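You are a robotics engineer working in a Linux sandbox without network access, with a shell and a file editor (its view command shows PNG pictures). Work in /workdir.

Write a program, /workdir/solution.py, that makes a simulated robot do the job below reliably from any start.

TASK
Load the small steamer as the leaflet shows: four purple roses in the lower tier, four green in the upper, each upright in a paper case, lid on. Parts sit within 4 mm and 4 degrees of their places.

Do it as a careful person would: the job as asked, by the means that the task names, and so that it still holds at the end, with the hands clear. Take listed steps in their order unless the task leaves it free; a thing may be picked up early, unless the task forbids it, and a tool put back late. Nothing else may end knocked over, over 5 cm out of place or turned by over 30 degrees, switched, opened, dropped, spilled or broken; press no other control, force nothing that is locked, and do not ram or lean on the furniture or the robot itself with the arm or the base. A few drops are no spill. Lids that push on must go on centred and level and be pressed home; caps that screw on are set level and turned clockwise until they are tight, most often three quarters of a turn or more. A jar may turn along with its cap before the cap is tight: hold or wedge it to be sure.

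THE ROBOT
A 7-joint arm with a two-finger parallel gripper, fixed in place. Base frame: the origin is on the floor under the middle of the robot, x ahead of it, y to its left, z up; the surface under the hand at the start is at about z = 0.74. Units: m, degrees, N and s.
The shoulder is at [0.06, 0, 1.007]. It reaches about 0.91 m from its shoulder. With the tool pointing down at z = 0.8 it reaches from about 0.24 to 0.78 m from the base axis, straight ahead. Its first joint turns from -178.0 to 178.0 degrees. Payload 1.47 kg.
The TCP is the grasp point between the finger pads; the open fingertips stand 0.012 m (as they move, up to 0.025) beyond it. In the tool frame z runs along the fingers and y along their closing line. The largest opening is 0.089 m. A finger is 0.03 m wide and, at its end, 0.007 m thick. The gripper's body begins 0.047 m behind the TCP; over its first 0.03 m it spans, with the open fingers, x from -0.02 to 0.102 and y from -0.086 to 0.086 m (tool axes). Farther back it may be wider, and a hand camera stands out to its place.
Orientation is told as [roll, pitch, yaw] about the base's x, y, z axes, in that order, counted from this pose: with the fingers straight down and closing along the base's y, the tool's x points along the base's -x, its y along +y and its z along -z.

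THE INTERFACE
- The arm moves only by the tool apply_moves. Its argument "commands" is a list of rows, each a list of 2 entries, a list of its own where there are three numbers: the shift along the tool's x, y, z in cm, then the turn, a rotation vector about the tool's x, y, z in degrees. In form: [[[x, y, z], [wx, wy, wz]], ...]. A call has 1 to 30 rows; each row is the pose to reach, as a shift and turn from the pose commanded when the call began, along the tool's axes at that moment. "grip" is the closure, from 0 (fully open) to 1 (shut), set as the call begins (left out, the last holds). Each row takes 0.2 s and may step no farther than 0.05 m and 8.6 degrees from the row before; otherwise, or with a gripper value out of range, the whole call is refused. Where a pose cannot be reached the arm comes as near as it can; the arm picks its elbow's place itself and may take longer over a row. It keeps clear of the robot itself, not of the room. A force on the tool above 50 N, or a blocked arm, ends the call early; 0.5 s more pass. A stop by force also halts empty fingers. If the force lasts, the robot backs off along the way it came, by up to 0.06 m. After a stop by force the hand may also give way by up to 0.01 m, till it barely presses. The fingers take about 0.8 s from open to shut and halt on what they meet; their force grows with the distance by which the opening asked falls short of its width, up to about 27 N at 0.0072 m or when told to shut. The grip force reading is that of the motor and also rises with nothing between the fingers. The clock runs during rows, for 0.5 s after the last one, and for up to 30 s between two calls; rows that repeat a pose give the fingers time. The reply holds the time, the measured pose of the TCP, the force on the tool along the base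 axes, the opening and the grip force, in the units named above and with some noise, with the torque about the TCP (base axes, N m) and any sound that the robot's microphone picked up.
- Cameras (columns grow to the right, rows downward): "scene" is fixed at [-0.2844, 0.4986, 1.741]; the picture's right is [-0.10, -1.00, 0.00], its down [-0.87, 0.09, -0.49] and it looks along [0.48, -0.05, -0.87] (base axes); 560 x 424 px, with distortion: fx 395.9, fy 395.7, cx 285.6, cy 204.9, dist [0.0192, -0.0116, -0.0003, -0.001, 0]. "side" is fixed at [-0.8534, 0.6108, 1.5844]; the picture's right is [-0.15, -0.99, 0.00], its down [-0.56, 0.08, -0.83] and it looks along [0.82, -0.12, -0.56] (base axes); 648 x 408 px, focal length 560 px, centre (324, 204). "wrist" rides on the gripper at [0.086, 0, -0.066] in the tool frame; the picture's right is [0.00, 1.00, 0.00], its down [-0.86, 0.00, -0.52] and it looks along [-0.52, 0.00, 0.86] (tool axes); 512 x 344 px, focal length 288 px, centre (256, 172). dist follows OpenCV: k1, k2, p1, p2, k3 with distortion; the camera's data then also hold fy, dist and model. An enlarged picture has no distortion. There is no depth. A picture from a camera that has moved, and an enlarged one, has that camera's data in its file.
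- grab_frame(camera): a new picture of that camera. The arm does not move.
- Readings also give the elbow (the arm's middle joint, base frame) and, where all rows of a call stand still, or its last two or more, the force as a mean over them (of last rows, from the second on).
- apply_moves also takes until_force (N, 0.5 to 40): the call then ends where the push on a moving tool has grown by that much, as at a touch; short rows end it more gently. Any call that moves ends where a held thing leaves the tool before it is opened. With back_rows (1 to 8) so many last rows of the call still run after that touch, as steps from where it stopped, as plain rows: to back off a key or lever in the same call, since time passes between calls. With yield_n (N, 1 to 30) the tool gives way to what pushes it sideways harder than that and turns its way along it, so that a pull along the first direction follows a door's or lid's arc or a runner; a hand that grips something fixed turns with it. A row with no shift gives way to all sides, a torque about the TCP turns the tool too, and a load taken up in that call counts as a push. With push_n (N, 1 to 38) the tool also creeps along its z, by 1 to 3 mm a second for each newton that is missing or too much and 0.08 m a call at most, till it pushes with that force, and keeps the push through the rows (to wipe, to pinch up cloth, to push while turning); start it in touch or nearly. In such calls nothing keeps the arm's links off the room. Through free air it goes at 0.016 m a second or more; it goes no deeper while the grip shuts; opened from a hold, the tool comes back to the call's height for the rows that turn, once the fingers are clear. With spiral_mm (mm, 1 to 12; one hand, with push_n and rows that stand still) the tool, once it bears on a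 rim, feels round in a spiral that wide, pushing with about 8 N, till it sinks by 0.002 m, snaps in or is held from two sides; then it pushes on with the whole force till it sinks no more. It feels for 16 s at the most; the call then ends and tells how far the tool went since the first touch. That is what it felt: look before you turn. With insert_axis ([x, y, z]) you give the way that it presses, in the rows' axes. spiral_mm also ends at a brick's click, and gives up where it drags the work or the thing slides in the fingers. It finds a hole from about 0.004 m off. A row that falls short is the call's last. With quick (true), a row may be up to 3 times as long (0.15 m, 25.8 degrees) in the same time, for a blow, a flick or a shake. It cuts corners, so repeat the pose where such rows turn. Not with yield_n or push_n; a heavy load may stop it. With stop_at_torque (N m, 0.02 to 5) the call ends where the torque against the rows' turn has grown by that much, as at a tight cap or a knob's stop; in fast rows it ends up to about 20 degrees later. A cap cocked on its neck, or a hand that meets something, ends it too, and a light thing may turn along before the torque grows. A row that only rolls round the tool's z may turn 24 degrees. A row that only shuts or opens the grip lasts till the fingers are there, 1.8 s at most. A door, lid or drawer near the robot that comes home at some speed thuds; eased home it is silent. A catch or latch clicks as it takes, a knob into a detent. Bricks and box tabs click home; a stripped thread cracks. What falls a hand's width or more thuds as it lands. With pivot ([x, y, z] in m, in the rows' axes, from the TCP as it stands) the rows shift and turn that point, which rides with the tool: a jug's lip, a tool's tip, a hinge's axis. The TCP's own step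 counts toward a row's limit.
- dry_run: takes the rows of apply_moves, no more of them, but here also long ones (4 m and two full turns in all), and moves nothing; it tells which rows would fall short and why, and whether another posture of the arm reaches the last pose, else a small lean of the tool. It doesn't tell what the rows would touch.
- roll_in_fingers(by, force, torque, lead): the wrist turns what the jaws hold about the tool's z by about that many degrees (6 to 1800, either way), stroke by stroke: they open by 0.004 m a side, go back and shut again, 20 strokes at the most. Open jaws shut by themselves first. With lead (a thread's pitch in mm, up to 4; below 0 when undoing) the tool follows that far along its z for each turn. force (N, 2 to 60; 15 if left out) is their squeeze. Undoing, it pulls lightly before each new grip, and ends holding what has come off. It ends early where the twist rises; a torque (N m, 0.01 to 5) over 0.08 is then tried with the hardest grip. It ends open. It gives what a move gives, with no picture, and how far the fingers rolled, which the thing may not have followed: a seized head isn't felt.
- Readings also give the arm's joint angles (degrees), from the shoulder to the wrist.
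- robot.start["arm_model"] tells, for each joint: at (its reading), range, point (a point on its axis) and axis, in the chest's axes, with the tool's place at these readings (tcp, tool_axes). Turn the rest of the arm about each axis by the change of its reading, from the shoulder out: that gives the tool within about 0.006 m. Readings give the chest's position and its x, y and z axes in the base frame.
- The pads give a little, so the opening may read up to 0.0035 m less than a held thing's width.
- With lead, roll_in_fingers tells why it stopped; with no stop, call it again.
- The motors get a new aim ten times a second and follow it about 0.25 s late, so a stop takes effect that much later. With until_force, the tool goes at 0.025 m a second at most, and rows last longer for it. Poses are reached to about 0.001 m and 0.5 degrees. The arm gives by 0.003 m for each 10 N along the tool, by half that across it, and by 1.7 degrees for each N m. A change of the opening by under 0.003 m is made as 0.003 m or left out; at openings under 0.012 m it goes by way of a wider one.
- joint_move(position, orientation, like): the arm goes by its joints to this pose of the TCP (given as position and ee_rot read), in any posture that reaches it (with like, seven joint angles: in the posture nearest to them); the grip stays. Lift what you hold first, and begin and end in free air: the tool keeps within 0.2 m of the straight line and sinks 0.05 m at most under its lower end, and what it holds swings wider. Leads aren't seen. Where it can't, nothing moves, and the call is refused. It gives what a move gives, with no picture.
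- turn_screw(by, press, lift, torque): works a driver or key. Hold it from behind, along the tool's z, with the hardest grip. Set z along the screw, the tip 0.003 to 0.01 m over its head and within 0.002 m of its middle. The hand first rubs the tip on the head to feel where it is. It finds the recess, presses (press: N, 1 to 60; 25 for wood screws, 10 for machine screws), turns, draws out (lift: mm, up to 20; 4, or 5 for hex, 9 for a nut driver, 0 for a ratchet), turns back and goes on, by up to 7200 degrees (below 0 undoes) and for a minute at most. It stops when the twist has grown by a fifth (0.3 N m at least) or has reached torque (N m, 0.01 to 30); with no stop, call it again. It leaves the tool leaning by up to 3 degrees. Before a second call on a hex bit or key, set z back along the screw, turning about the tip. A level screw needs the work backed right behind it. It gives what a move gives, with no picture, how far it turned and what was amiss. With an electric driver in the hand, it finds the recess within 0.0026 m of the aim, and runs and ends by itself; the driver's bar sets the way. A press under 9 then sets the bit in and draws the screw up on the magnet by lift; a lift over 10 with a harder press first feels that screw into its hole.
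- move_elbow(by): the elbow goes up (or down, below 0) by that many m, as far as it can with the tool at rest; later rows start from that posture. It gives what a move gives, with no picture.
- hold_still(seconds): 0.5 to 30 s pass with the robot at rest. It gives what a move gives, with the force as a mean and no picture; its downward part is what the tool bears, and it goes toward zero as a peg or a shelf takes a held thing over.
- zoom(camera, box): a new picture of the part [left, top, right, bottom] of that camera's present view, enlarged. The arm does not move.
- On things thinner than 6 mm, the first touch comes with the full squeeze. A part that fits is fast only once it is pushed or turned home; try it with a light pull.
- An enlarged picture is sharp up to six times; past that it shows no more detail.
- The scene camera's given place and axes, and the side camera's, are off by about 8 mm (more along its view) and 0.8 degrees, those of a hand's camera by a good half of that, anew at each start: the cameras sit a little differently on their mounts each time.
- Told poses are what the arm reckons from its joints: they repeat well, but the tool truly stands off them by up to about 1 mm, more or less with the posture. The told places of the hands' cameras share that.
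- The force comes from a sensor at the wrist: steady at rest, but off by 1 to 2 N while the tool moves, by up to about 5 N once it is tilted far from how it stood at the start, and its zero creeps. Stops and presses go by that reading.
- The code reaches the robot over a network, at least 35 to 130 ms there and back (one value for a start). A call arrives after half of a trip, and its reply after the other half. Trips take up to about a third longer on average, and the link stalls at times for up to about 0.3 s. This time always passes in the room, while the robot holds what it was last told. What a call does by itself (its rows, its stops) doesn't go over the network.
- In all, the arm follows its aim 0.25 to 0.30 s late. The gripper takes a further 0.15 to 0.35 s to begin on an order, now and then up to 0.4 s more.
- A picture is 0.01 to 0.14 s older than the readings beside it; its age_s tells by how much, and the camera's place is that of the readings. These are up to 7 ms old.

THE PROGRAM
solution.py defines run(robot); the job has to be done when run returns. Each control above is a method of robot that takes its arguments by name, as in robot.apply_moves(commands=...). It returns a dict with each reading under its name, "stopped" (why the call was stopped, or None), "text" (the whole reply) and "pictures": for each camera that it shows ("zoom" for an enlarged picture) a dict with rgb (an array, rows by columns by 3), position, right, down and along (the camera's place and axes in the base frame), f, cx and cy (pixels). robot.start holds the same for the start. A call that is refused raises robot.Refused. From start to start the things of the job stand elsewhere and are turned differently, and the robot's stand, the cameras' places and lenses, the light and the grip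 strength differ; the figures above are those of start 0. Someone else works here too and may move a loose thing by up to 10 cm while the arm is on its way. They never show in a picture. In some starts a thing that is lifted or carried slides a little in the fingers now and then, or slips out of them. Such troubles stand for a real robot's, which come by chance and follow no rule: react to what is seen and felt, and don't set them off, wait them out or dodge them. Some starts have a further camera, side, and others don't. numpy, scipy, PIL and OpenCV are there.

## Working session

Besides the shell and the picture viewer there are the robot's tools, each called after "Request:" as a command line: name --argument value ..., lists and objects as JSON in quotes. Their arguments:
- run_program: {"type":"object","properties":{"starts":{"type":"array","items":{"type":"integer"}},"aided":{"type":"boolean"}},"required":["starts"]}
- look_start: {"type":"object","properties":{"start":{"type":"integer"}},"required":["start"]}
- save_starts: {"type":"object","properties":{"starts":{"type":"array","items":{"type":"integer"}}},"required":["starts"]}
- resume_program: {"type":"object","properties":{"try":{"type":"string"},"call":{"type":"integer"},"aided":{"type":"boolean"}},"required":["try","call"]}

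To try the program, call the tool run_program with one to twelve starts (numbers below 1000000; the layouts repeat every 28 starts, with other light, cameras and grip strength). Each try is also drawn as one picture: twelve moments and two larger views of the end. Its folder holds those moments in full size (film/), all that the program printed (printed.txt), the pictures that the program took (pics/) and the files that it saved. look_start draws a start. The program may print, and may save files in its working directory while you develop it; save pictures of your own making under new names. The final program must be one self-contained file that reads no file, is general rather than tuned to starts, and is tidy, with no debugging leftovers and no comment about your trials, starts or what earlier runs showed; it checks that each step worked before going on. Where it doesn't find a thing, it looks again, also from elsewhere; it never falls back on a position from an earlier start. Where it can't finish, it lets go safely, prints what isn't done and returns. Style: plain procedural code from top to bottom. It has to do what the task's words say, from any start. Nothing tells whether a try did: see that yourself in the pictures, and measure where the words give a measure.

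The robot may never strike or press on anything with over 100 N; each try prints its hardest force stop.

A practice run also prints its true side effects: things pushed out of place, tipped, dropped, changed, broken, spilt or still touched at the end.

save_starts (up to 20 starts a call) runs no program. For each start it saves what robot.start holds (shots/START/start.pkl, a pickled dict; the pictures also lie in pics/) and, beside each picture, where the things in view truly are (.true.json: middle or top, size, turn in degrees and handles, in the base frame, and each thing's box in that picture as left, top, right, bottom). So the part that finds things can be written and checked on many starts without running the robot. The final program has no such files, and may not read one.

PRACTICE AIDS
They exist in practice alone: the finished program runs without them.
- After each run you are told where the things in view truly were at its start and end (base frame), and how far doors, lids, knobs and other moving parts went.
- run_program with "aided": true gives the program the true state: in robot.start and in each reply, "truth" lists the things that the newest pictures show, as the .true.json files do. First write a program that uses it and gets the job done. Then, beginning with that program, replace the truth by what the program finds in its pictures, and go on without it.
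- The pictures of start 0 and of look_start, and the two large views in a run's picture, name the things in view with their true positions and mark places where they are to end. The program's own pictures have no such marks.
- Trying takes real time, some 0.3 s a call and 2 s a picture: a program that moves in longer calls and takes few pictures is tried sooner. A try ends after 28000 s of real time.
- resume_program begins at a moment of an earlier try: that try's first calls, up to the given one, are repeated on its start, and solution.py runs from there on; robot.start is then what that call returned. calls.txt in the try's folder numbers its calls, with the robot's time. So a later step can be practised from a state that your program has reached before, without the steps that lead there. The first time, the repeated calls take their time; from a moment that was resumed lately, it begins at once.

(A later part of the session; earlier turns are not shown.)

View /workdir/v/end53.png

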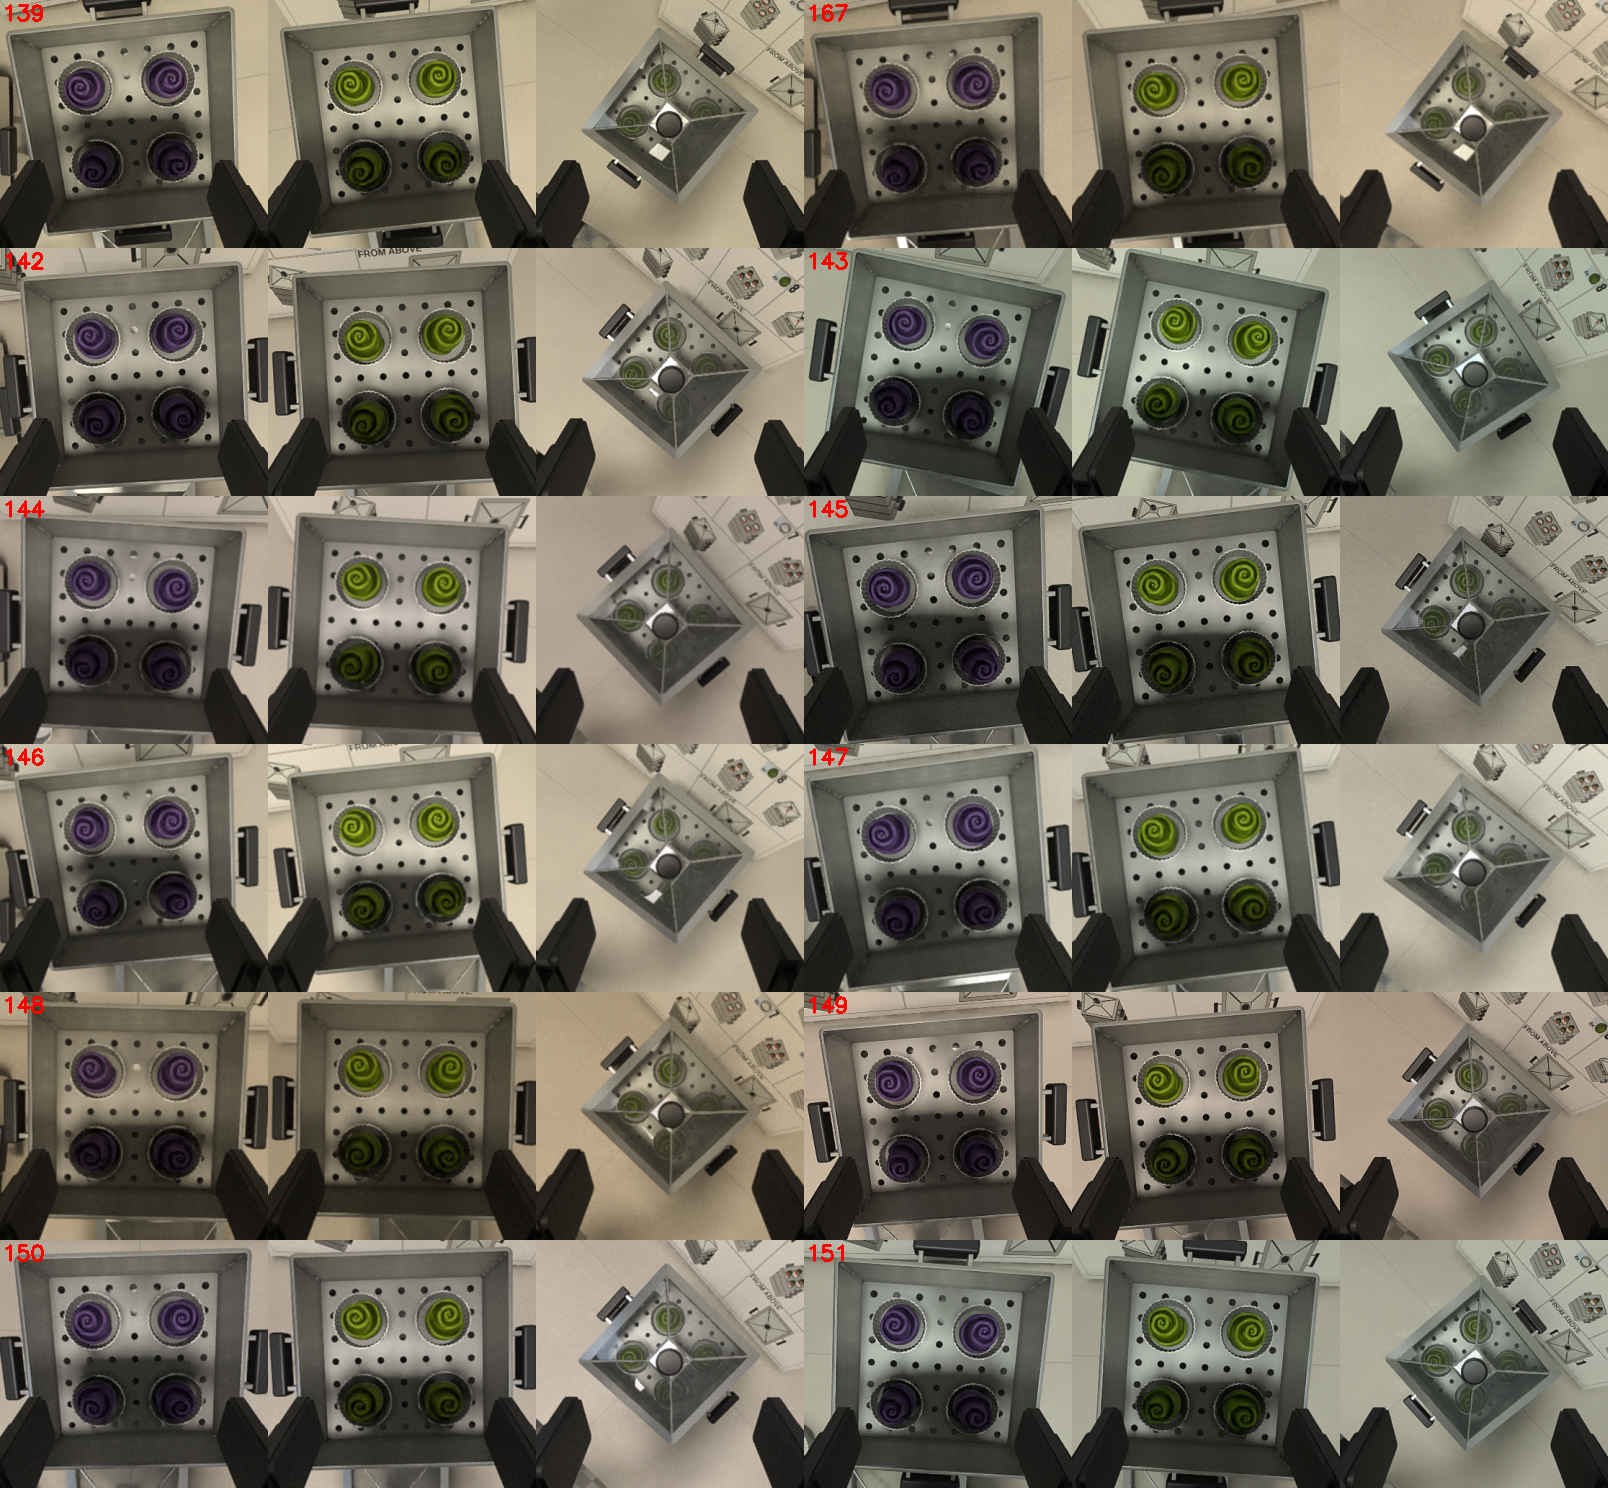

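Request:
run_program --starts '[152,153,154,155,156,157,158,159,160,161,162,163]'

```text
start 152: the program ran to its end; ended at 1143 s after 543 calls; force stops 0; side effects: none; picture: runs/054_start152/film.png
truly, at the start (base frame, m): small steamer pan middle [0.661, -0.042, 0.77], turned -86.0 degrees; small steamer tier middle [0.696, 0.333, 0.776], turned 75.0 degrees; paper case middle [0.599, 0.144, 0.748], turned 28.0 degrees; purple dough rose middle [0.379, -0.274, 0.758], turned 16.0 degrees; paper case middle [0.423, 0.213, 0.748], turned -92.0 degrees; purple dough rose middle [0.491, -0.268, 0.758], turned -33.0 degrees; paper case middle [0.398, 0.3, 0.748], turned -149.0 degrees; purple dough rose middle [0.629, -0.476, 0.758], turned 0.0 degrees; paper case middle [0.444, 0.486, 0.748], turned -125.0 degrees; purple dough rose middle [0.553, -0.567, 0.758], turned 32.0 degrees; small steamer tier middle [0.654, -0.302, 0.776], turned -81.0 degrees; paper case middle [0.486, 0.3, 0.748], turned 10.0 degrees; green dough rose middle [0.5, -0.181, 0.758], turned 125.0 degrees; paper case middle [0.707, 0.14, 0.748], turned -130.0 degrees; green dough rose middle [0.505, -0.35, 0.758], turned 42.0 degrees; paper case middle [0.413, 0.394, 0.748], turned -121.0 degrees
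truly, at the end (base frame, m): small steamer pan middle [0.662, -0.041, 0.77], turned -86.0 degrees; small steamer tier middle [0.663, -0.042, 0.886], turned -86.0 degrees; paper case middle [0.62, -0.005, 0.812], turned 175.0 degrees; purple dough rose middle [0.62, -0.004, 0.825], turned 56.0 degrees; paper case middle [0.621, -0.005, 0.873], turned 96.0 degrees; purple dough rose middle [0.624, -0.084, 0.825], turned 36.0 degrees; paper case middle [0.627, -0.084, 0.873], turned 119.0 degrees; purple dough rose middle [0.699, -0.001, 0.825], turned 90.0 degrees; paper case middle [0.624, -0.083, 0.812], turned 19.0 degrees; purple dough rose middle [0.702, -0.08, 0.825], turned 47.0 degrees; small steamer tier middle [0.662, -0.042, 0.825], turned -87.0 degrees; paper case middle [0.7, 0.001, 0.873], turned 84.0 degrees; green dough rose middle [0.621, -0.004, 0.886], turned 136.0 degrees; paper case middle [0.702, -0.079, 0.812], turned -108.0 degrees; green dough rose middle [0.7, 0.002, 0.886], turned 118.0 degrees; paper case middle [0.706, -0.078, 0.873], turned 92.0 degrees
Setback: the purple rose has slid in the fingers
The steamer is loaded.

start 153: the program ran to its end; ended at 1259 s after 609 calls; force stops 0; side effects: none; picture: runs/054_start153/film.png
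truly, at the start (base frame, m): small steamer pan middle [0.475, 0.418, 0.77], turned -57.0 degrees; small steamer tier middle [0.265, 0.592, 0.776], turned -50.0 degrees; paper case middle [-0.036, 0.527, 0.748], turned -84.0 degrees; purple dough rose middle [0.515, 0.08, 0.758], turned -18.0 degrees; paper case middle [0.229, 0.393, 0.748], turned 41.0 degrees; purple dough rose middle [0.479, 0.169, 0.758], turned -25.0 degrees; paper case middle [0.183, 0.808, 0.748], turned -2.0 degrees; purple dough rose middle [0.658, -0.15, 0.758], turned 12.0 degrees; paper case middle [0.112, 0.529, 0.748], turned 17.0 degrees; purple dough rose middle [0.581, 0.037, 0.758], turned -16.0 degrees; small steamer tier middle [0.646, 0.215, 0.776], turned -45.0 degrees; paper case middle [0.158, 0.313, 0.748], turned 70.0 degrees; green dough rose middle [0.534, -0.053, 0.758], turned 31.0 degrees; paper case middle [0.135, 0.406, 0.748], turned -41.0 degrees; green dough rose middle [0.759, 0.07, 0.758], turned 92.0 degrees; paper case middle [0.034, 0.47, 0.748], turned -122.0 degrees
truly, at the end (base frame, m): small steamer pan middle [0.475, 0.418, 0.77], turned -57.0 degrees; small steamer tier middle [0.475, 0.419, 0.886], turned -57.0 degrees; paper case middle [0.421, 0.43, 0.812], turned -74.0 degrees; purple dough rose middle [0.42, 0.43, 0.825], turned 77.0 degrees; paper case middle [0.531, 0.406, 0.873], turned 38.0 degrees; purple dough rose middle [0.463, 0.363, 0.825], turned -9.0 degrees; paper case middle [0.529, 0.408, 0.812], turned -74.0 degrees; purple dough rose middle [0.486, 0.473, 0.825], turned 104.0 degrees; paper case middle [0.463, 0.364, 0.812], turned -115.0 degrees; purple dough rose middle [0.531, 0.407, 0.825], turned 151.0 degrees;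 small steamer tier middle [0.475, 0.419, 0.825], turned 123.0 degrees; paper case middle [0.463, 0.364, 0.873], turned -24.0 degrees; green dough rose middle [0.42, 0.43, 0.886], turned -143.0 degrees; paper case middle [0.419, 0.43, 0.873], turned 129.0 degrees; green dough rose middle [0.485, 0.473, 0.886], turned 164.0 degrees; paper case middle [0.485, 0.473, 0.873], turned 150.0 degrees
Setback: the purple rose is not in the hand
Setback: the purple rose does not fit between the fingers
Setback: the green rose has moved
The steamer is loaded.

start 154: the program ran to its end; ended at 1077 s after 517 calls; force stops 0; side effects: none; picture: runs/054_start154/film.png
truly, at the start (base frame, m): small steamer pan middle [0.48, 0.445, 0.77], turned -40.0 degrees; small steamer tier middle [0.279, 0.62, 0.776], turned 43.0 degrees; paper case middle [0.24, 0.424, 0.748], turned 140.0 degrees; purple dough rose middle [0.544, 0.249, 0.758], turned 87.0 degrees; paper case middle [0.18, 0.477, 0.748], turned -25.0 degrees; purple dough rose middle [0.552, -0.055, 0.758], turned -108.0 degrees; paper case middle [0.087, 0.572, 0.748], turned -114.0 degrees; purple dough rose middle [0.656, -0.168, 0.758], turned 44.0 degrees; paper case middle [0.121, 0.753, 0.748], turned 161.0 degrees; purple dough rose middle [0.661, 0.336, 0.758], turned 130.0 degrees; small steamer tier middle [0.766, 0.169, 0.776], turned 100.0 degrees; paper case middle [0.183, 0.363, 0.748], turned -34.0 degrees; green dough rose middle [0.44, 0.103, 0.758], turned 136.0 degrees; paper case middle [0.114, 0.405, 0.748], turned -141.0 degrees; green dough rose middle [0.588, 0.312, 0.758], turned 26.0 degrees; paper case middle [0.02, 0.504, 0.748], turned 18.0 degrees
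truly, at the end (base frame, m): small steamer pan middle [0.48, 0.445, 0.77], turned -40.0 degrees; small steamer tier middle [0.48, 0.445, 0.886], turned 141.0 degrees; paper case middle [0.475, 0.501, 0.873], turned 68.0 degrees; purple dough rose middle [0.487, 0.388, 0.825], turned 73.0 degrees; paper case middle [0.536, 0.452, 0.873], turned -159.0 degrees; purple dough rose middle [0.424, 0.439, 0.825], turned -52.0 degrees; paper case middle [0.487, 0.39, 0.812], turned 96.0 degrees; paper case middle [0.537, 0.449, 0.812], turned 81.0 degrees; purple dough rose middle [0.537, 0.449, 0.825], turned 89.0 degrees; small steamer tier middle [0.481, 0.444, 0.825], turned -39.0 degrees; paper case middle [0.424, 0.438, 0.873], turned 161.0 degrees; green dough rose middle [0.424, 0.439, 0.886], turned 171.0 degrees; paper case middle [0.486, 0.389, 0.873], turned 132.0 degrees; green dough rose middle [0.474, 0.501, 0.886], turned 54.0 degrees; paper case middle [0.425, 0.439, 0.812], turned 46.0 degrees; green dough rose middle [0.537, 0.451, 0.886], turned -50.0 degrees
The steamer is loaded.

start 155: the program ran to its end; ended at 1151 s after 561 calls; force stops 0; side effects: none; picture: runs/054_start155/film.png
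truly, at the start (base frame, m): small steamer pan middle [0.552, 0.436, 0.77], turned -37.0 degrees; small steamer tier middle [0.326, 0.732, 0.776], turned 44.0 degrees; paper case middle [0.226, 0.333, 0.748], turned -24.0 degrees; purple dough rose middle [0.503, 0.192, 0.758], turned 133.0 degrees; paper case middle [0.417, 0.596, 0.748], turned 118.0 degrees; purple dough rose middle [0.555, 0.097, 0.758], turned -20.0 degrees; paper case middle [0.147, 0.579, 0.748], turned 2.0 degrees; purple dough rose middle [0.619, 0.153, 0.758], turned 103.0 degrees; paper case middle [0.074, 0.51, 0.748], turned 26.0 degrees; purple dough rose middle [0.708, 0.055, 0.758], turned -145.0 degrees; small steamer tier middle [0.738, 0.233, 0.776], turned -49.0 degrees; paper case middle [0.349, 0.506, 0.748], turned -51.0 degrees; green dough rose middle [0.458, 0.128, 0.758], turned -149.0 degrees; paper case middle [0.197, 0.431, 0.748], turned 48.0 degrees; green dough rose middle [0.601, 0.007, 0.758], turned 53.0 degrees; paper case middle [0.3, 0.408, 0.748], turned 19.0 degrees
truly, at the end (base frame, m): small steamer pan middle [0.553, 0.435, 0.77], turned -37.0 degrees; small steamer tier middle [0.552, 0.436, 0.886], turned -37.0 degrees; paper case middle [0.495, 0.427, 0.873], turned -175.0 degrees; purple dough rose middle [0.497, 0.429, 0.825], turned 149.0 degrees; paper case middle [0.544, 0.492, 0.812], turned 116.0 degrees; purple dough rose middle [0.56, 0.379, 0.825], turned 58.0 degrees; paper case middle [0.56, 0.379, 0.812], turned -109.0 degrees; purple dough rose middle [0.543, 0.492, 0.825], turned -173.0 degrees; paper case middle [0.606, 0.442, 0.873], turned 8.0 degrees; purple dough rose middle [0.609, 0.445, 0.825], turned -141.0 degrees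; small steamer tier middle [0.553, 0.436, 0.825], turned -37.0 degrees; paper case middle [0.498, 0.429, 0.812], turned 118.0 degrees; green dough rose middle [0.495, 0.428, 0.886], turned -115.0 degrees; paper case middle [0.559, 0.38, 0.873], turned -36.0 degrees; green dough rose middle [0.559, 0.381, 0.886], turned -3.0 degrees; paper case middle [0.544, 0.49, 0.873], turned -8.0 degrees
The steamer is loaded.

start 156: the program ran to its end; ended at 1247 s after 572 calls; force stops 0; side effects: none; picture: runs/054_start156/film.png
truly, at the start (base frame, m): small steamer pan middle [0.688, 0.056, 0.77], turned -93.0 degrees; small steamer tier middle [0.677, 0.349, 0.776], turned -110.0 degrees; paper case middle [0.496, 0.22, 0.748], turned -106.0 degrees; purple dough rose middle [0.465, -0.075, 0.758], turned -113.0 degrees; paper case middle [0.365, 0.422, 0.748], turned -110.0 degrees; purple dough rose middle [0.532, -0.28, 0.758], turned -83.0 degrees; paper case middle [0.48, 0.367, 0.748], turned -45.0 degrees; purple dough rose middle [0.643, -0.376, 0.758], turned 174.0 degrees; paper case middle [0.503, 0.486, 0.748], turned -39.0 degrees; purple dough rose middle [0.513, -0.191, 0.758], turned -142.0 degrees; small steamer tier middle [0.658, -0.205, 0.776], turned -90.0 degrees; paper case middle [0.412, 0.217, 0.748], turned 100.0 degrees; green dough rose middle [0.404, -0.176, 0.758], turned 179.0 degrees; paper case middle [0.386, 0.307, 0.748], turned -36.0 degrees; green dough rose middle [0.542, -0.366, 0.758], turned 56.0 degrees; paper case middle [0.586, 0.624, 0.748], turned -135.0 degrees
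truly, at the end (base frame, m): small steamer pan middle [0.688, 0.056, 0.77], turned -93.0 degrees; small steamer tier middle [0.689, 0.055, 0.886], turned -93.0 degrees; paper case middle [0.726, 0.013, 0.873], turned -115.0 degrees; purple dough rose middle [0.645, 0.018, 0.825], turned -38.0 degrees; paper case middle [0.731, 0.092, 0.873], turned -55.0 degrees; purple dough rose middle [0.725, 0.014, 0.825], turned -68.0 degrees; paper case middle [0.648, 0.018, 0.812], turned 89.0 degrees; purple dough rose middle [0.731, 0.092, 0.825], turned -116.0 degrees; paper case middle [0.725, 0.013, 0.812], turned -170.0 degrees; purple dough rose middle [0.65, 0.097, 0.825], turned 63.0 degrees; small steamer tier middle [0.689, 0.055, 0.825], turned 87.0 degrees; paper case middle [0.647, 0.018, 0.873], turned 8.0 degrees; green dough rose middle [0.646, 0.018, 0.886], turned 75.0 degrees; paper case middle [0.653, 0.097, 0.873], turned 122.0 degrees; green dough rose middle [0.731, 0.091, 0.886], turned 138.0 degrees; paper case middle [0.731, 0.092, 0.812], turned -128.0 degrees
Setback: the green rose is not in the hand
Setback: the green rose is not in the hand
The steamer is loaded.

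start 157: the program ran to its end; ended at 1146 s after 544 calls; force stops 0; side effects: none; picture: runs/054_start157/film.png
truly, at the start (base frame, m): small steamer pan middle [0.529, 0.502, 0.77], turned -42.0 degrees; small steamer tier middle [0.327, 0.674, 0.776], turned -45.0 degrees; paper case middle [0.31, 0.468, 0.748], turned 78.0 degrees; purple dough rose middle [0.531, 0.259, 0.758], turned -25.0 degrees; paper case middle [0.215, 0.591, 0.748], turned -111.0 degrees; purple dough rose middle [0.611, 0.33, 0.758], turned -57.0 degrees; paper case middle [-0.001, 0.674, 0.748], turned 111.0 degrees; purple dough rose middle [0.877, 0.055, 0.758], turned -157.0 degrees; paper case middle [0.214, 0.816, 0.748], turned 100.0 degrees; purple dough rose middle [0.582, 0.197, 0.758], turned -39.0 degrees; small steamer tier middle [0.801, 0.245, 0.776], turned 144.0 degrees; paper case middle [0.233, 0.384, 0.748], turned -36.0 degrees; green dough rose middle [0.547, 0.077, 0.758], turned -168.0 degrees; paper case middle [0.159, 0.45, 0.748], turned -148.0 degrees; green dough rose middle [0.661, 0.156, 0.758], turned 150.0 degrees; paper case middle [0.118, 0.541, 0.748], turned -11.0 degrees
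truly, at the end (base frame, m): small steamer pan middle [0.529, 0.502, 0.77], turned -42.0 degrees; small steamer tier middle [0.529, 0.501, 0.886], turned -43.0 degrees; paper case middle [0.527, 0.557, 0.873], turned 55.0 degrees; purple dough rose middle [0.473, 0.497, 0.825], turned 41.0 degrees; paper case middle [0.473, 0.499, 0.812], turned 27.0 degrees; purple dough rose middle [0.526, 0.557, 0.825], turned -19.0 degrees; paper case middle [0.585, 0.504, 0.812], turned 6.0 degrees; purple dough rose middle [0.585, 0.503, 0.825], turned -146.0 degrees; paper case middle [0.526, 0.558, 0.812], turned 154.0 degrees; purple dough rose middle [0.532, 0.445, 0.825], turned -110.0 degrees; small steamer tier middle [0.529, 0.501, 0.825], turned 138.0 degrees; paper case middle [0.473, 0.498, 0.873], turned 8.0 degrees; green dough rose middle [0.531, 0.446, 0.886], turned -133.0 degrees; paper case middle [0.53, 0.444, 0.873], turned 112.0 degrees; green dough rose middle [0.527, 0.556, 0.886], turned -104.0 degrees; paper case middle [0.586, 0.503, 0.873], turned -34.0 degrees
Setback: the paper case is not in the hand
The steamer is loaded.

start 158: the program ran to its end; ended at 259 s after 126 calls; force stops 0; side effects: none; picture: runs/054_start158/film.png
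truly, at the start (base frame, m): small steamer pan middle [0.533, 0.433, 0.77], turned 47.0 degrees; small steamer tier middle [0.295, 0.698, 0.776], turned -43.0 degrees; paper case middle [0.348, 0.515, 0.748], turned 120.0 degrees; purple dough rose middle [0.431, 0.163, 0.758], turned 128.0 degrees; paper case middle [0.264, 0.473, 0.748], turned -13.0 degrees; purple dough rose middle [0.543, 0.169, 0.758], turned -138.0 degrees; paper case middle [0.185, 0.552, 0.748], turned -14.0 degrees; purple dough rose middle [0.648, 0.1, 0.758], turned -131.0 degrees; paper case middle [0.096, 0.688, 0.748], turned -24.0 degrees; purple dough rose middle [0.804, 0.102, 0.758], turned 177.0 degrees; small steamer tier middle [0.68, 0.248, 0.776], turned -45.0 degrees; paper case middle [0.207, 0.353, 0.748], turned -148.0 degrees; green dough rose middle [0.515, 0.074, 0.758], turned 58.0 degrees; paper case middle [0.159, 0.461, 0.748], turned -39.0 degrees; green dough rose middle [0.628, -0.085, 0.758], turned 2.0 degrees; paper case middle [0.048, 0.526, 0.748], turned -26.0 degrees
truly, at the end (base frame, m): small steamer pan middle [0.533, 0.433, 0.77], turned 47.0 degrees; small steamer tier middle [0.27, 0.765, 0.776], turned -42.0 degrees; paper case middle [0.348, 0.515, 0.748], turned 120.0 degrees; purple dough rose middle [0.431, 0.163, 0.758], turned 128.0 degrees; paper case middle [0.264, 0.473, 0.748], turned -13.0 degrees; purple dough rose middle [0.543, 0.169, 0.758], turned -138.0 degrees; paper case middle [0.185, 0.552, 0.748], turned -14.0 degrees; purple dough rose middle [0.648, 0.1, 0.758], turned -131.0 degrees; paper case middle [0.096, 0.688, 0.748], turned -24.0 degrees; purple dough rose middle [0.804, 0.102, 0.758], turned 177.0 degrees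; small steamer tier middle [0.68, 0.248, 0.776], turned -45.0 degrees; paper case middle [0.207, 0.353, 0.748], turned -148.0 degrees; green dough rose middle [0.515, 0.074, 0.758], turned 58.0 degrees; paper case middle [0.159, 0.461, 0.748], turned -39.0 degrees; green dough rose middle [0.628, -0.085, 0.758], turned 2.0 degrees; paper case middle [0.048, 0.526, 0.748], turned -26.0 degrees
Setback: the pan is not where it was
Setback: the pan is not where it was
Setback: the pan is not where it was
Setback: the pan is not where it was
Setback: the pan is not where it was
Setback: the pan is not where it was
Setback: the pan is not where it was
Setback: the pan is not where it was
Setback: the pan is not where it was
Setback: the pan is not where it was
Setback: the pan is not where it was
Setback: the pan is not where it was
Not done: the lower tier, the purple roses, the upper tier, the green roses, the lid

start 159: the program ran to its end; ended at 1221 s after 580 calls; force stops 0; side effects: none; picture: runs/054_start159/film.png
truly, at the start (base frame, m): small steamer pan middle [0.696, -0.043, 0.77], turned 96.0 degrees; small steamer tier middle [0.67, 0.231, 0.776], turned -100.0 degrees; paper case middle [0.447, 0.112, 0.748], turned -96.0 degrees; purple dough rose middle [0.714, -0.25, 0.758], turned -122.0 degrees; paper case middle [0.51, 0.259, 0.748], turned -77.0 degrees; purple dough rose middle [0.587, -0.259, 0.758], turned 110.0 degrees; paper case middle [0.342, 0.114, 0.748], turned -70.0 degrees; purple dough rose middle [0.416, -0.42, 0.758], turned 38.0 degrees; paper case middle [0.421, 0.496, 0.748], turned -115.0 degrees; purple dough rose middle [0.515, -0.418, 0.758], turned -155.0 degrees; small steamer tier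 middle [0.737, -0.452, 0.776], turned -111.0 degrees; paper case middle [0.513, 0.344, 0.748], turned 74.0 degrees; green dough rose middle [0.468, -0.153, 0.758], turned 179.0 degrees; paper case middle [0.583, 0.441, 0.748], turned -1.0 degrees; green dough rose middle [0.405, -0.178, 0.758], turned -75.0 degrees; paper case middle [0.413, 0.294, 0.748], turned -49.0 degrees
truly, at the end (base frame, m): small steamer pan middle [0.696, -0.043, 0.77], turned 96.0 degrees; small steamer tier middle [0.697, -0.044, 0.886], turned -84.0 degrees; paper case middle [0.661, -0.087, 0.873], turned -163.0 degrees; purple dough rose middle [0.74, -0.079, 0.825], turned -168.0 degrees; paper case middle [0.74, -0.08, 0.873], turned 154.0 degrees; purple dough rose middle [0.659, -0.088, 0.825], turned 7.0 degrees; paper case middle [0.653, -0.009, 0.873], turned 143.0 degrees; purple dough rose middle [0.652, -0.008, 0.825], turned 93.0 degrees; paper case middle [0.733, 0.0, 0.812], turned -150.0 degrees; purple dough rose middle [0.732, 0.0, 0.825], turned -62.0 degrees; small steamer tier middle [0.697, -0.044, 0.825], turned -84.0 degrees; paper case middle [0.661, -0.087, 0.812], turned -139.0 degrees; green dough rose middle [0.662, -0.088, 0.886], turned -96.0 degrees; paper case middle [0.741, -0.079, 0.812], turned -45.0 degrees; green dough rose middle [0.652, -0.008, 0.886], turned -17.0 degrees; paper case middle [0.732, 0.001, 0.873], turned 37.0 degrees
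Setback: the pictures of the tier do not agree
The steamer is loaded.

start 160: the program ran to its end; ended at 1155 s after 542 calls; force stops 0; side effects: none; picture: runs/054_start160/film.png
truly, at the start (base frame, m): small steamer pan middle [0.65, 0.057, 0.77], turned -91.0 degrees; small steamer tier middle [0.626, 0.364, 0.776], turned 4.0 degrees; paper case middle [0.445, 0.22, 0.748], turned -106.0 degrees; purple dough rose middle [0.423, -0.089, 0.758], turned 44.0 degrees; paper case middle [0.453, 0.312, 0.748], turned -73.0 degrees; purple dough rose middle [0.484, -0.206, 0.758], turned -27.0 degrees; paper case middle [0.453, 0.399, 0.748], turned -56.0 degrees; purple dough rose middle [0.394, -0.233, 0.758], turned 117.0 degrees; paper case middle [0.489, 0.558, 0.748], turned -125.0 degrees; purple dough rose middle [0.408, -0.344, 0.758], turned -82.0 degrees; small steamer tier middle [0.62, -0.223, 0.776], turned -94.0 degrees; paper case middle [0.355, 0.228, 0.748], turned -88.0 degrees; green dough rose middle [0.339, -0.068, 0.758], turned 130.0 degrees; paper case middle [0.366, 0.312, 0.748], turned -73.0 degrees; green dough rose middle [0.326, -0.159, 0.758], turned -14.0 degrees; paper case middle [0.358, 0.403, 0.748], turned -64.0 degrees
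truly, at the end (base frame, m): small steamer pan middle [0.65, 0.057, 0.77], turned -91.0 degrees; small steamer tier middle [0.65, 0.058, 0.886], turned 89.0 degrees; paper case middle [0.689, 0.017, 0.873], turned -113.0 degrees; purple dough rose middle [0.609, 0.019, 0.825], turned 59.0 degrees; paper case middle [0.69, 0.096, 0.873], turned 2.0 degrees; purple dough rose middle [0.689, 0.017, 0.825], turned 12.0 degrees; paper case middle [0.612, 0.098, 0.812], turned 118.0 degrees; purple dough rose middle [0.612, 0.098, 0.825], turned -3.0 degrees; paper case middle [0.69, 0.097, 0.812], turned -133.0 degrees; purple dough rose middle [0.689, 0.097, 0.825], turned 59.0 degrees; small steamer tier middle [0.65, 0.058, 0.825], turned 89.0 degrees; paper case middle [0.609, 0.018, 0.873], turned 12.0 degrees; green dough rose middle [0.608, 0.017, 0.886], turned 107.0 degrees; paper case middle [0.611, 0.097, 0.873], turned -60.0 degrees; green dough rose middle [0.611, 0.098, 0.886], turned 115.0 degrees; paper case middle [0.609, 0.019, 0.812], turned 44.0 degrees
The steamer is loaded.

start 161: the program ran to its end; ended at 1320 s after 622 calls; force stops 0; side effects: none; picture: runs/054_start161/film.png
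truly, at the start (base frame, m): small steamer pan middle [0.459, 0.436, 0.77], turned 147.0 degrees; small steamer tier middle [0.197, 0.71, 0.776], turned 155.0 degrees; paper case middle [0.257, 0.397, 0.748], turned -71.0 degrees; purple dough rose middle [0.445, 0.106, 0.758], turned 22.0 degrees; paper case middle [0.011, 0.643, 0.748], turned -113.0 degrees; purple dough rose middle [0.536, 0.197, 0.758], turned 134.0 degrees; paper case middle [0.293, 0.532, 0.748], turned 166.0 degrees; purple dough rose middle [0.613, 0.339, 0.758], turned -5.0 degrees; paper case middle [0.085, 0.579, 0.748], turned 38.0 degrees; purple dough rose middle [0.58, 0.025, 0.758], turned 51.0 degrees; small steamer tier middle [0.751, 0.201, 0.776], turned -130.0 degrees; paper case middle [0.156, 0.37, 0.748], turned 73.0 degrees; green dough rose middle [0.552, 0.278, 0.758], turned -148.0 degrees; paper case middle [0.17, 0.48, 0.748], turned 142.0 degrees; green dough rose middle [0.466, 0.012, 0.758], turned -152.0 degrees; paper case middle [-0.016, 0.501, 0.748], turned 68.0 degrees
truly, at the end (base frame, m): small steamer pan middle [0.459, 0.436, 0.77], turned 147.0 degrees; small steamer tier middle [0.458, 0.438, 0.886], turned -33.0 degrees; paper case middle [0.469, 0.381, 0.873], turned -127.0 degrees; purple dough rose middle [0.404, 0.425, 0.825], turned 154.0 degrees; paper case middle [0.514, 0.45, 0.812], turned -165.0 degrees; purple dough rose middle [0.471, 0.381, 0.825], turned -4.0 degrees; paper case middle [0.403, 0.426, 0.812], turned -29.0 degrees; purple dough rose middle [0.514, 0.449, 0.825], turned -89.0 degrees; paper case middle [0.471, 0.382, 0.812], turned -84.0 degrees; purple dough rose middle [0.447, 0.493, 0.825], turned -170.0 degrees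; small steamer tier middle [0.458, 0.438, 0.825], turned 147.0 degrees; paper case middle [0.405, 0.426, 0.873], turned -91.0 degrees; green dough rose middle [0.446, 0.493, 0.886], turned -101.0 degrees; paper case middle [0.446, 0.493, 0.873], turned -123.0 degrees; green dough rose middle [0.404, 0.427, 0.886], turned -66.0 degrees; paper case middle [0.513, 0.45, 0.873], turned 39.0 degrees
Setback: the green rose is not in the hand
Setback: the green rose is not in the hand
The steamer is loaded.

start 162: the program ran to its end; ended at 1084 s after 511 calls; force stops 0; side effects: none; picture: runs/054_start162/film.png
truly, at the start (base frame, m): small steamer pan middle [0.628, -0.071, 0.77], turned 173.0 degrees; small steamer tier middle [0.609, 0.323, 0.776], turned -82.0 degrees; paper case middle [0.46, 0.11, 0.748], turned -105.0 degrees; purple dough rose middle [0.484, -0.212, 0.758], turned -100.0 degrees; paper case middle [0.404, 0.458, 0.748], turned -36.0 degrees; purple dough rose middle [0.474, -0.325, 0.758], turned -16.0 degrees; paper case middle [0.545, 0.079, 0.748], turned -8.0 degrees; purple dough rose middle [0.54, -0.623, 0.758], turned 89.0 degrees; paper case middle [0.437, 0.323, 0.748], turned -2.0 degrees; purple dough rose middle [0.422, -0.494, 0.758], turned -14.0 degrees; small steamer tier middle [0.639, -0.328, 0.776], turned -77.0 degrees; paper case middle [0.348, 0.051, 0.748], turned -92.0 degrees; green dough rose middle [0.387, -0.236, 0.758], turned 81.0 degrees; paper case middle [0.362, 0.158, 0.748], turned -91.0 degrees; green dough rose middle [0.321, -0.326, 0.758], turned 68.0 degrees; paper case middle [0.464, 0.249, 0.748], turned -179.0 degrees
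truly, at the end (base frame, m): small steamer pan middle [0.628, -0.072, 0.77], turned 172.0 degrees; small steamer tier middle [0.628, -0.072, 0.886], turned 172.0 degrees; paper case middle [0.661, -0.117, 0.873], turned 108.0 degrees; purple dough rose middle [0.582, -0.105, 0.825], turned -18.0 degrees; paper case middle [0.672, -0.038, 0.812], turned -1.0 degrees; purple dough rose middle [0.593, -0.026, 0.825], turned -171.0 degrees; paper case middle [0.582, -0.106, 0.812], turned -132.0 degrees; purple dough rose middle [0.672, -0.039, 0.825], turned -167.0 degrees; paper case middle [0.66, -0.116, 0.812], turned -30.0 degrees; purple dough rose middle [0.66, -0.117, 0.825], turned -10.0 degrees; small steamer tier middle [0.627, -0.072, 0.825], turned -8.0 degrees; paper case middle [0.583, -0.105, 0.873], turned -162.0 degrees; green dough rose middle [0.584, -0.107, 0.886], turned 106.0 degrees; paper case middle [0.595, -0.028, 0.873], turned 88.0 degrees; green dough rose middle [0.595, -0.028, 0.886], turned 118.0 degrees; paper case middle [0.594, -0.027, 0.812], turned -21.0 degrees
The steamer is loaded.

start 163: the program ran to its end; ended at 1163 s after 537 calls; force stops 0; side effects: none; picture: runs/054_start163/film.png
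truly, at the start (base frame, m): small steamer pan middle [0.66, 0.065, 0.77], turned -93.0 degrees; small steamer tier middle [0.631, 0.324, 0.776], turned 92.0 degrees; paper case middle [0.476, 0.236, 0.748], turned -85.0 degrees; purple dough rose middle [0.4, -0.124, 0.758], turned -9.0 degrees; paper case middle [0.35, 0.304, 0.748], turned -106.0 degrees; purple dough rose middle [0.361, -0.222, 0.758], turned -95.0 degrees; paper case middle [0.674, 0.498, 0.748], turned 130.0 degrees; purple dough rose middle [0.601, -0.49, 0.758], turned -11.0 degrees; paper case middle [0.447, 0.362, 0.748], turned -161.0 degrees; purple dough rose middle [0.489, -0.172, 0.758], turned -1.0 degrees; small steamer tier middle [0.633, -0.189, 0.776], turned -87.0 degrees; paper case middle [0.357, 0.216, 0.748], turned -147.0 degrees; green dough rose middle [0.494, -0.308, 0.758], turned -65.0 degrees; paper case middle [0.429, 0.476, 0.748], turned -18.0 degrees; green dough rose middle [0.633, -0.407, 0.758], turned 35.0 degrees; paper case middle [0.329, 0.413, 0.748], turned -147.0 degrees
truly, at the end (base frame, m): small steamer pan middle [0.66, 0.065, 0.77], turned -93.0 degrees; small steamer tier middle [0.66, 0.065, 0.886], turned 87.0 degrees; paper case middle [0.698, 0.023, 0.873], turned -94.0 degrees; purple dough rose middle [0.619, 0.026, 0.825], turned 17.0 degrees; paper case middle [0.622, 0.106, 0.873], turned 58.0 degrees; purple dough rose middle [0.622, 0.107, 0.825], turned -53.0 degrees; paper case middle [0.702, 0.103, 0.812], turned 112.0 degrees; purple dough rose middle [0.702, 0.102, 0.825], turned 61.0 degrees; paper case middle [0.62, 0.027, 0.812], turned 77.0 degrees; purple dough rose middle [0.697, 0.024, 0.825], turned 32.0 degrees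; small steamer tier middle [0.661, 0.065, 0.825], turned 88.0 degrees; paper case middle [0.619, 0.027, 0.873], turned 125.0 degrees; green dough rose middle [0.621, 0.106, 0.886], turned 139.0 degrees; paper case middle [0.697, 0.025, 0.812], turned -153.0 degrees; green dough rose middle [0.702, 0.102, 0.886], turned 112.0 degrees; paper case middle [0.702, 0.103, 0.873], turned -93.0 degrees
The steamer is loaded.
```

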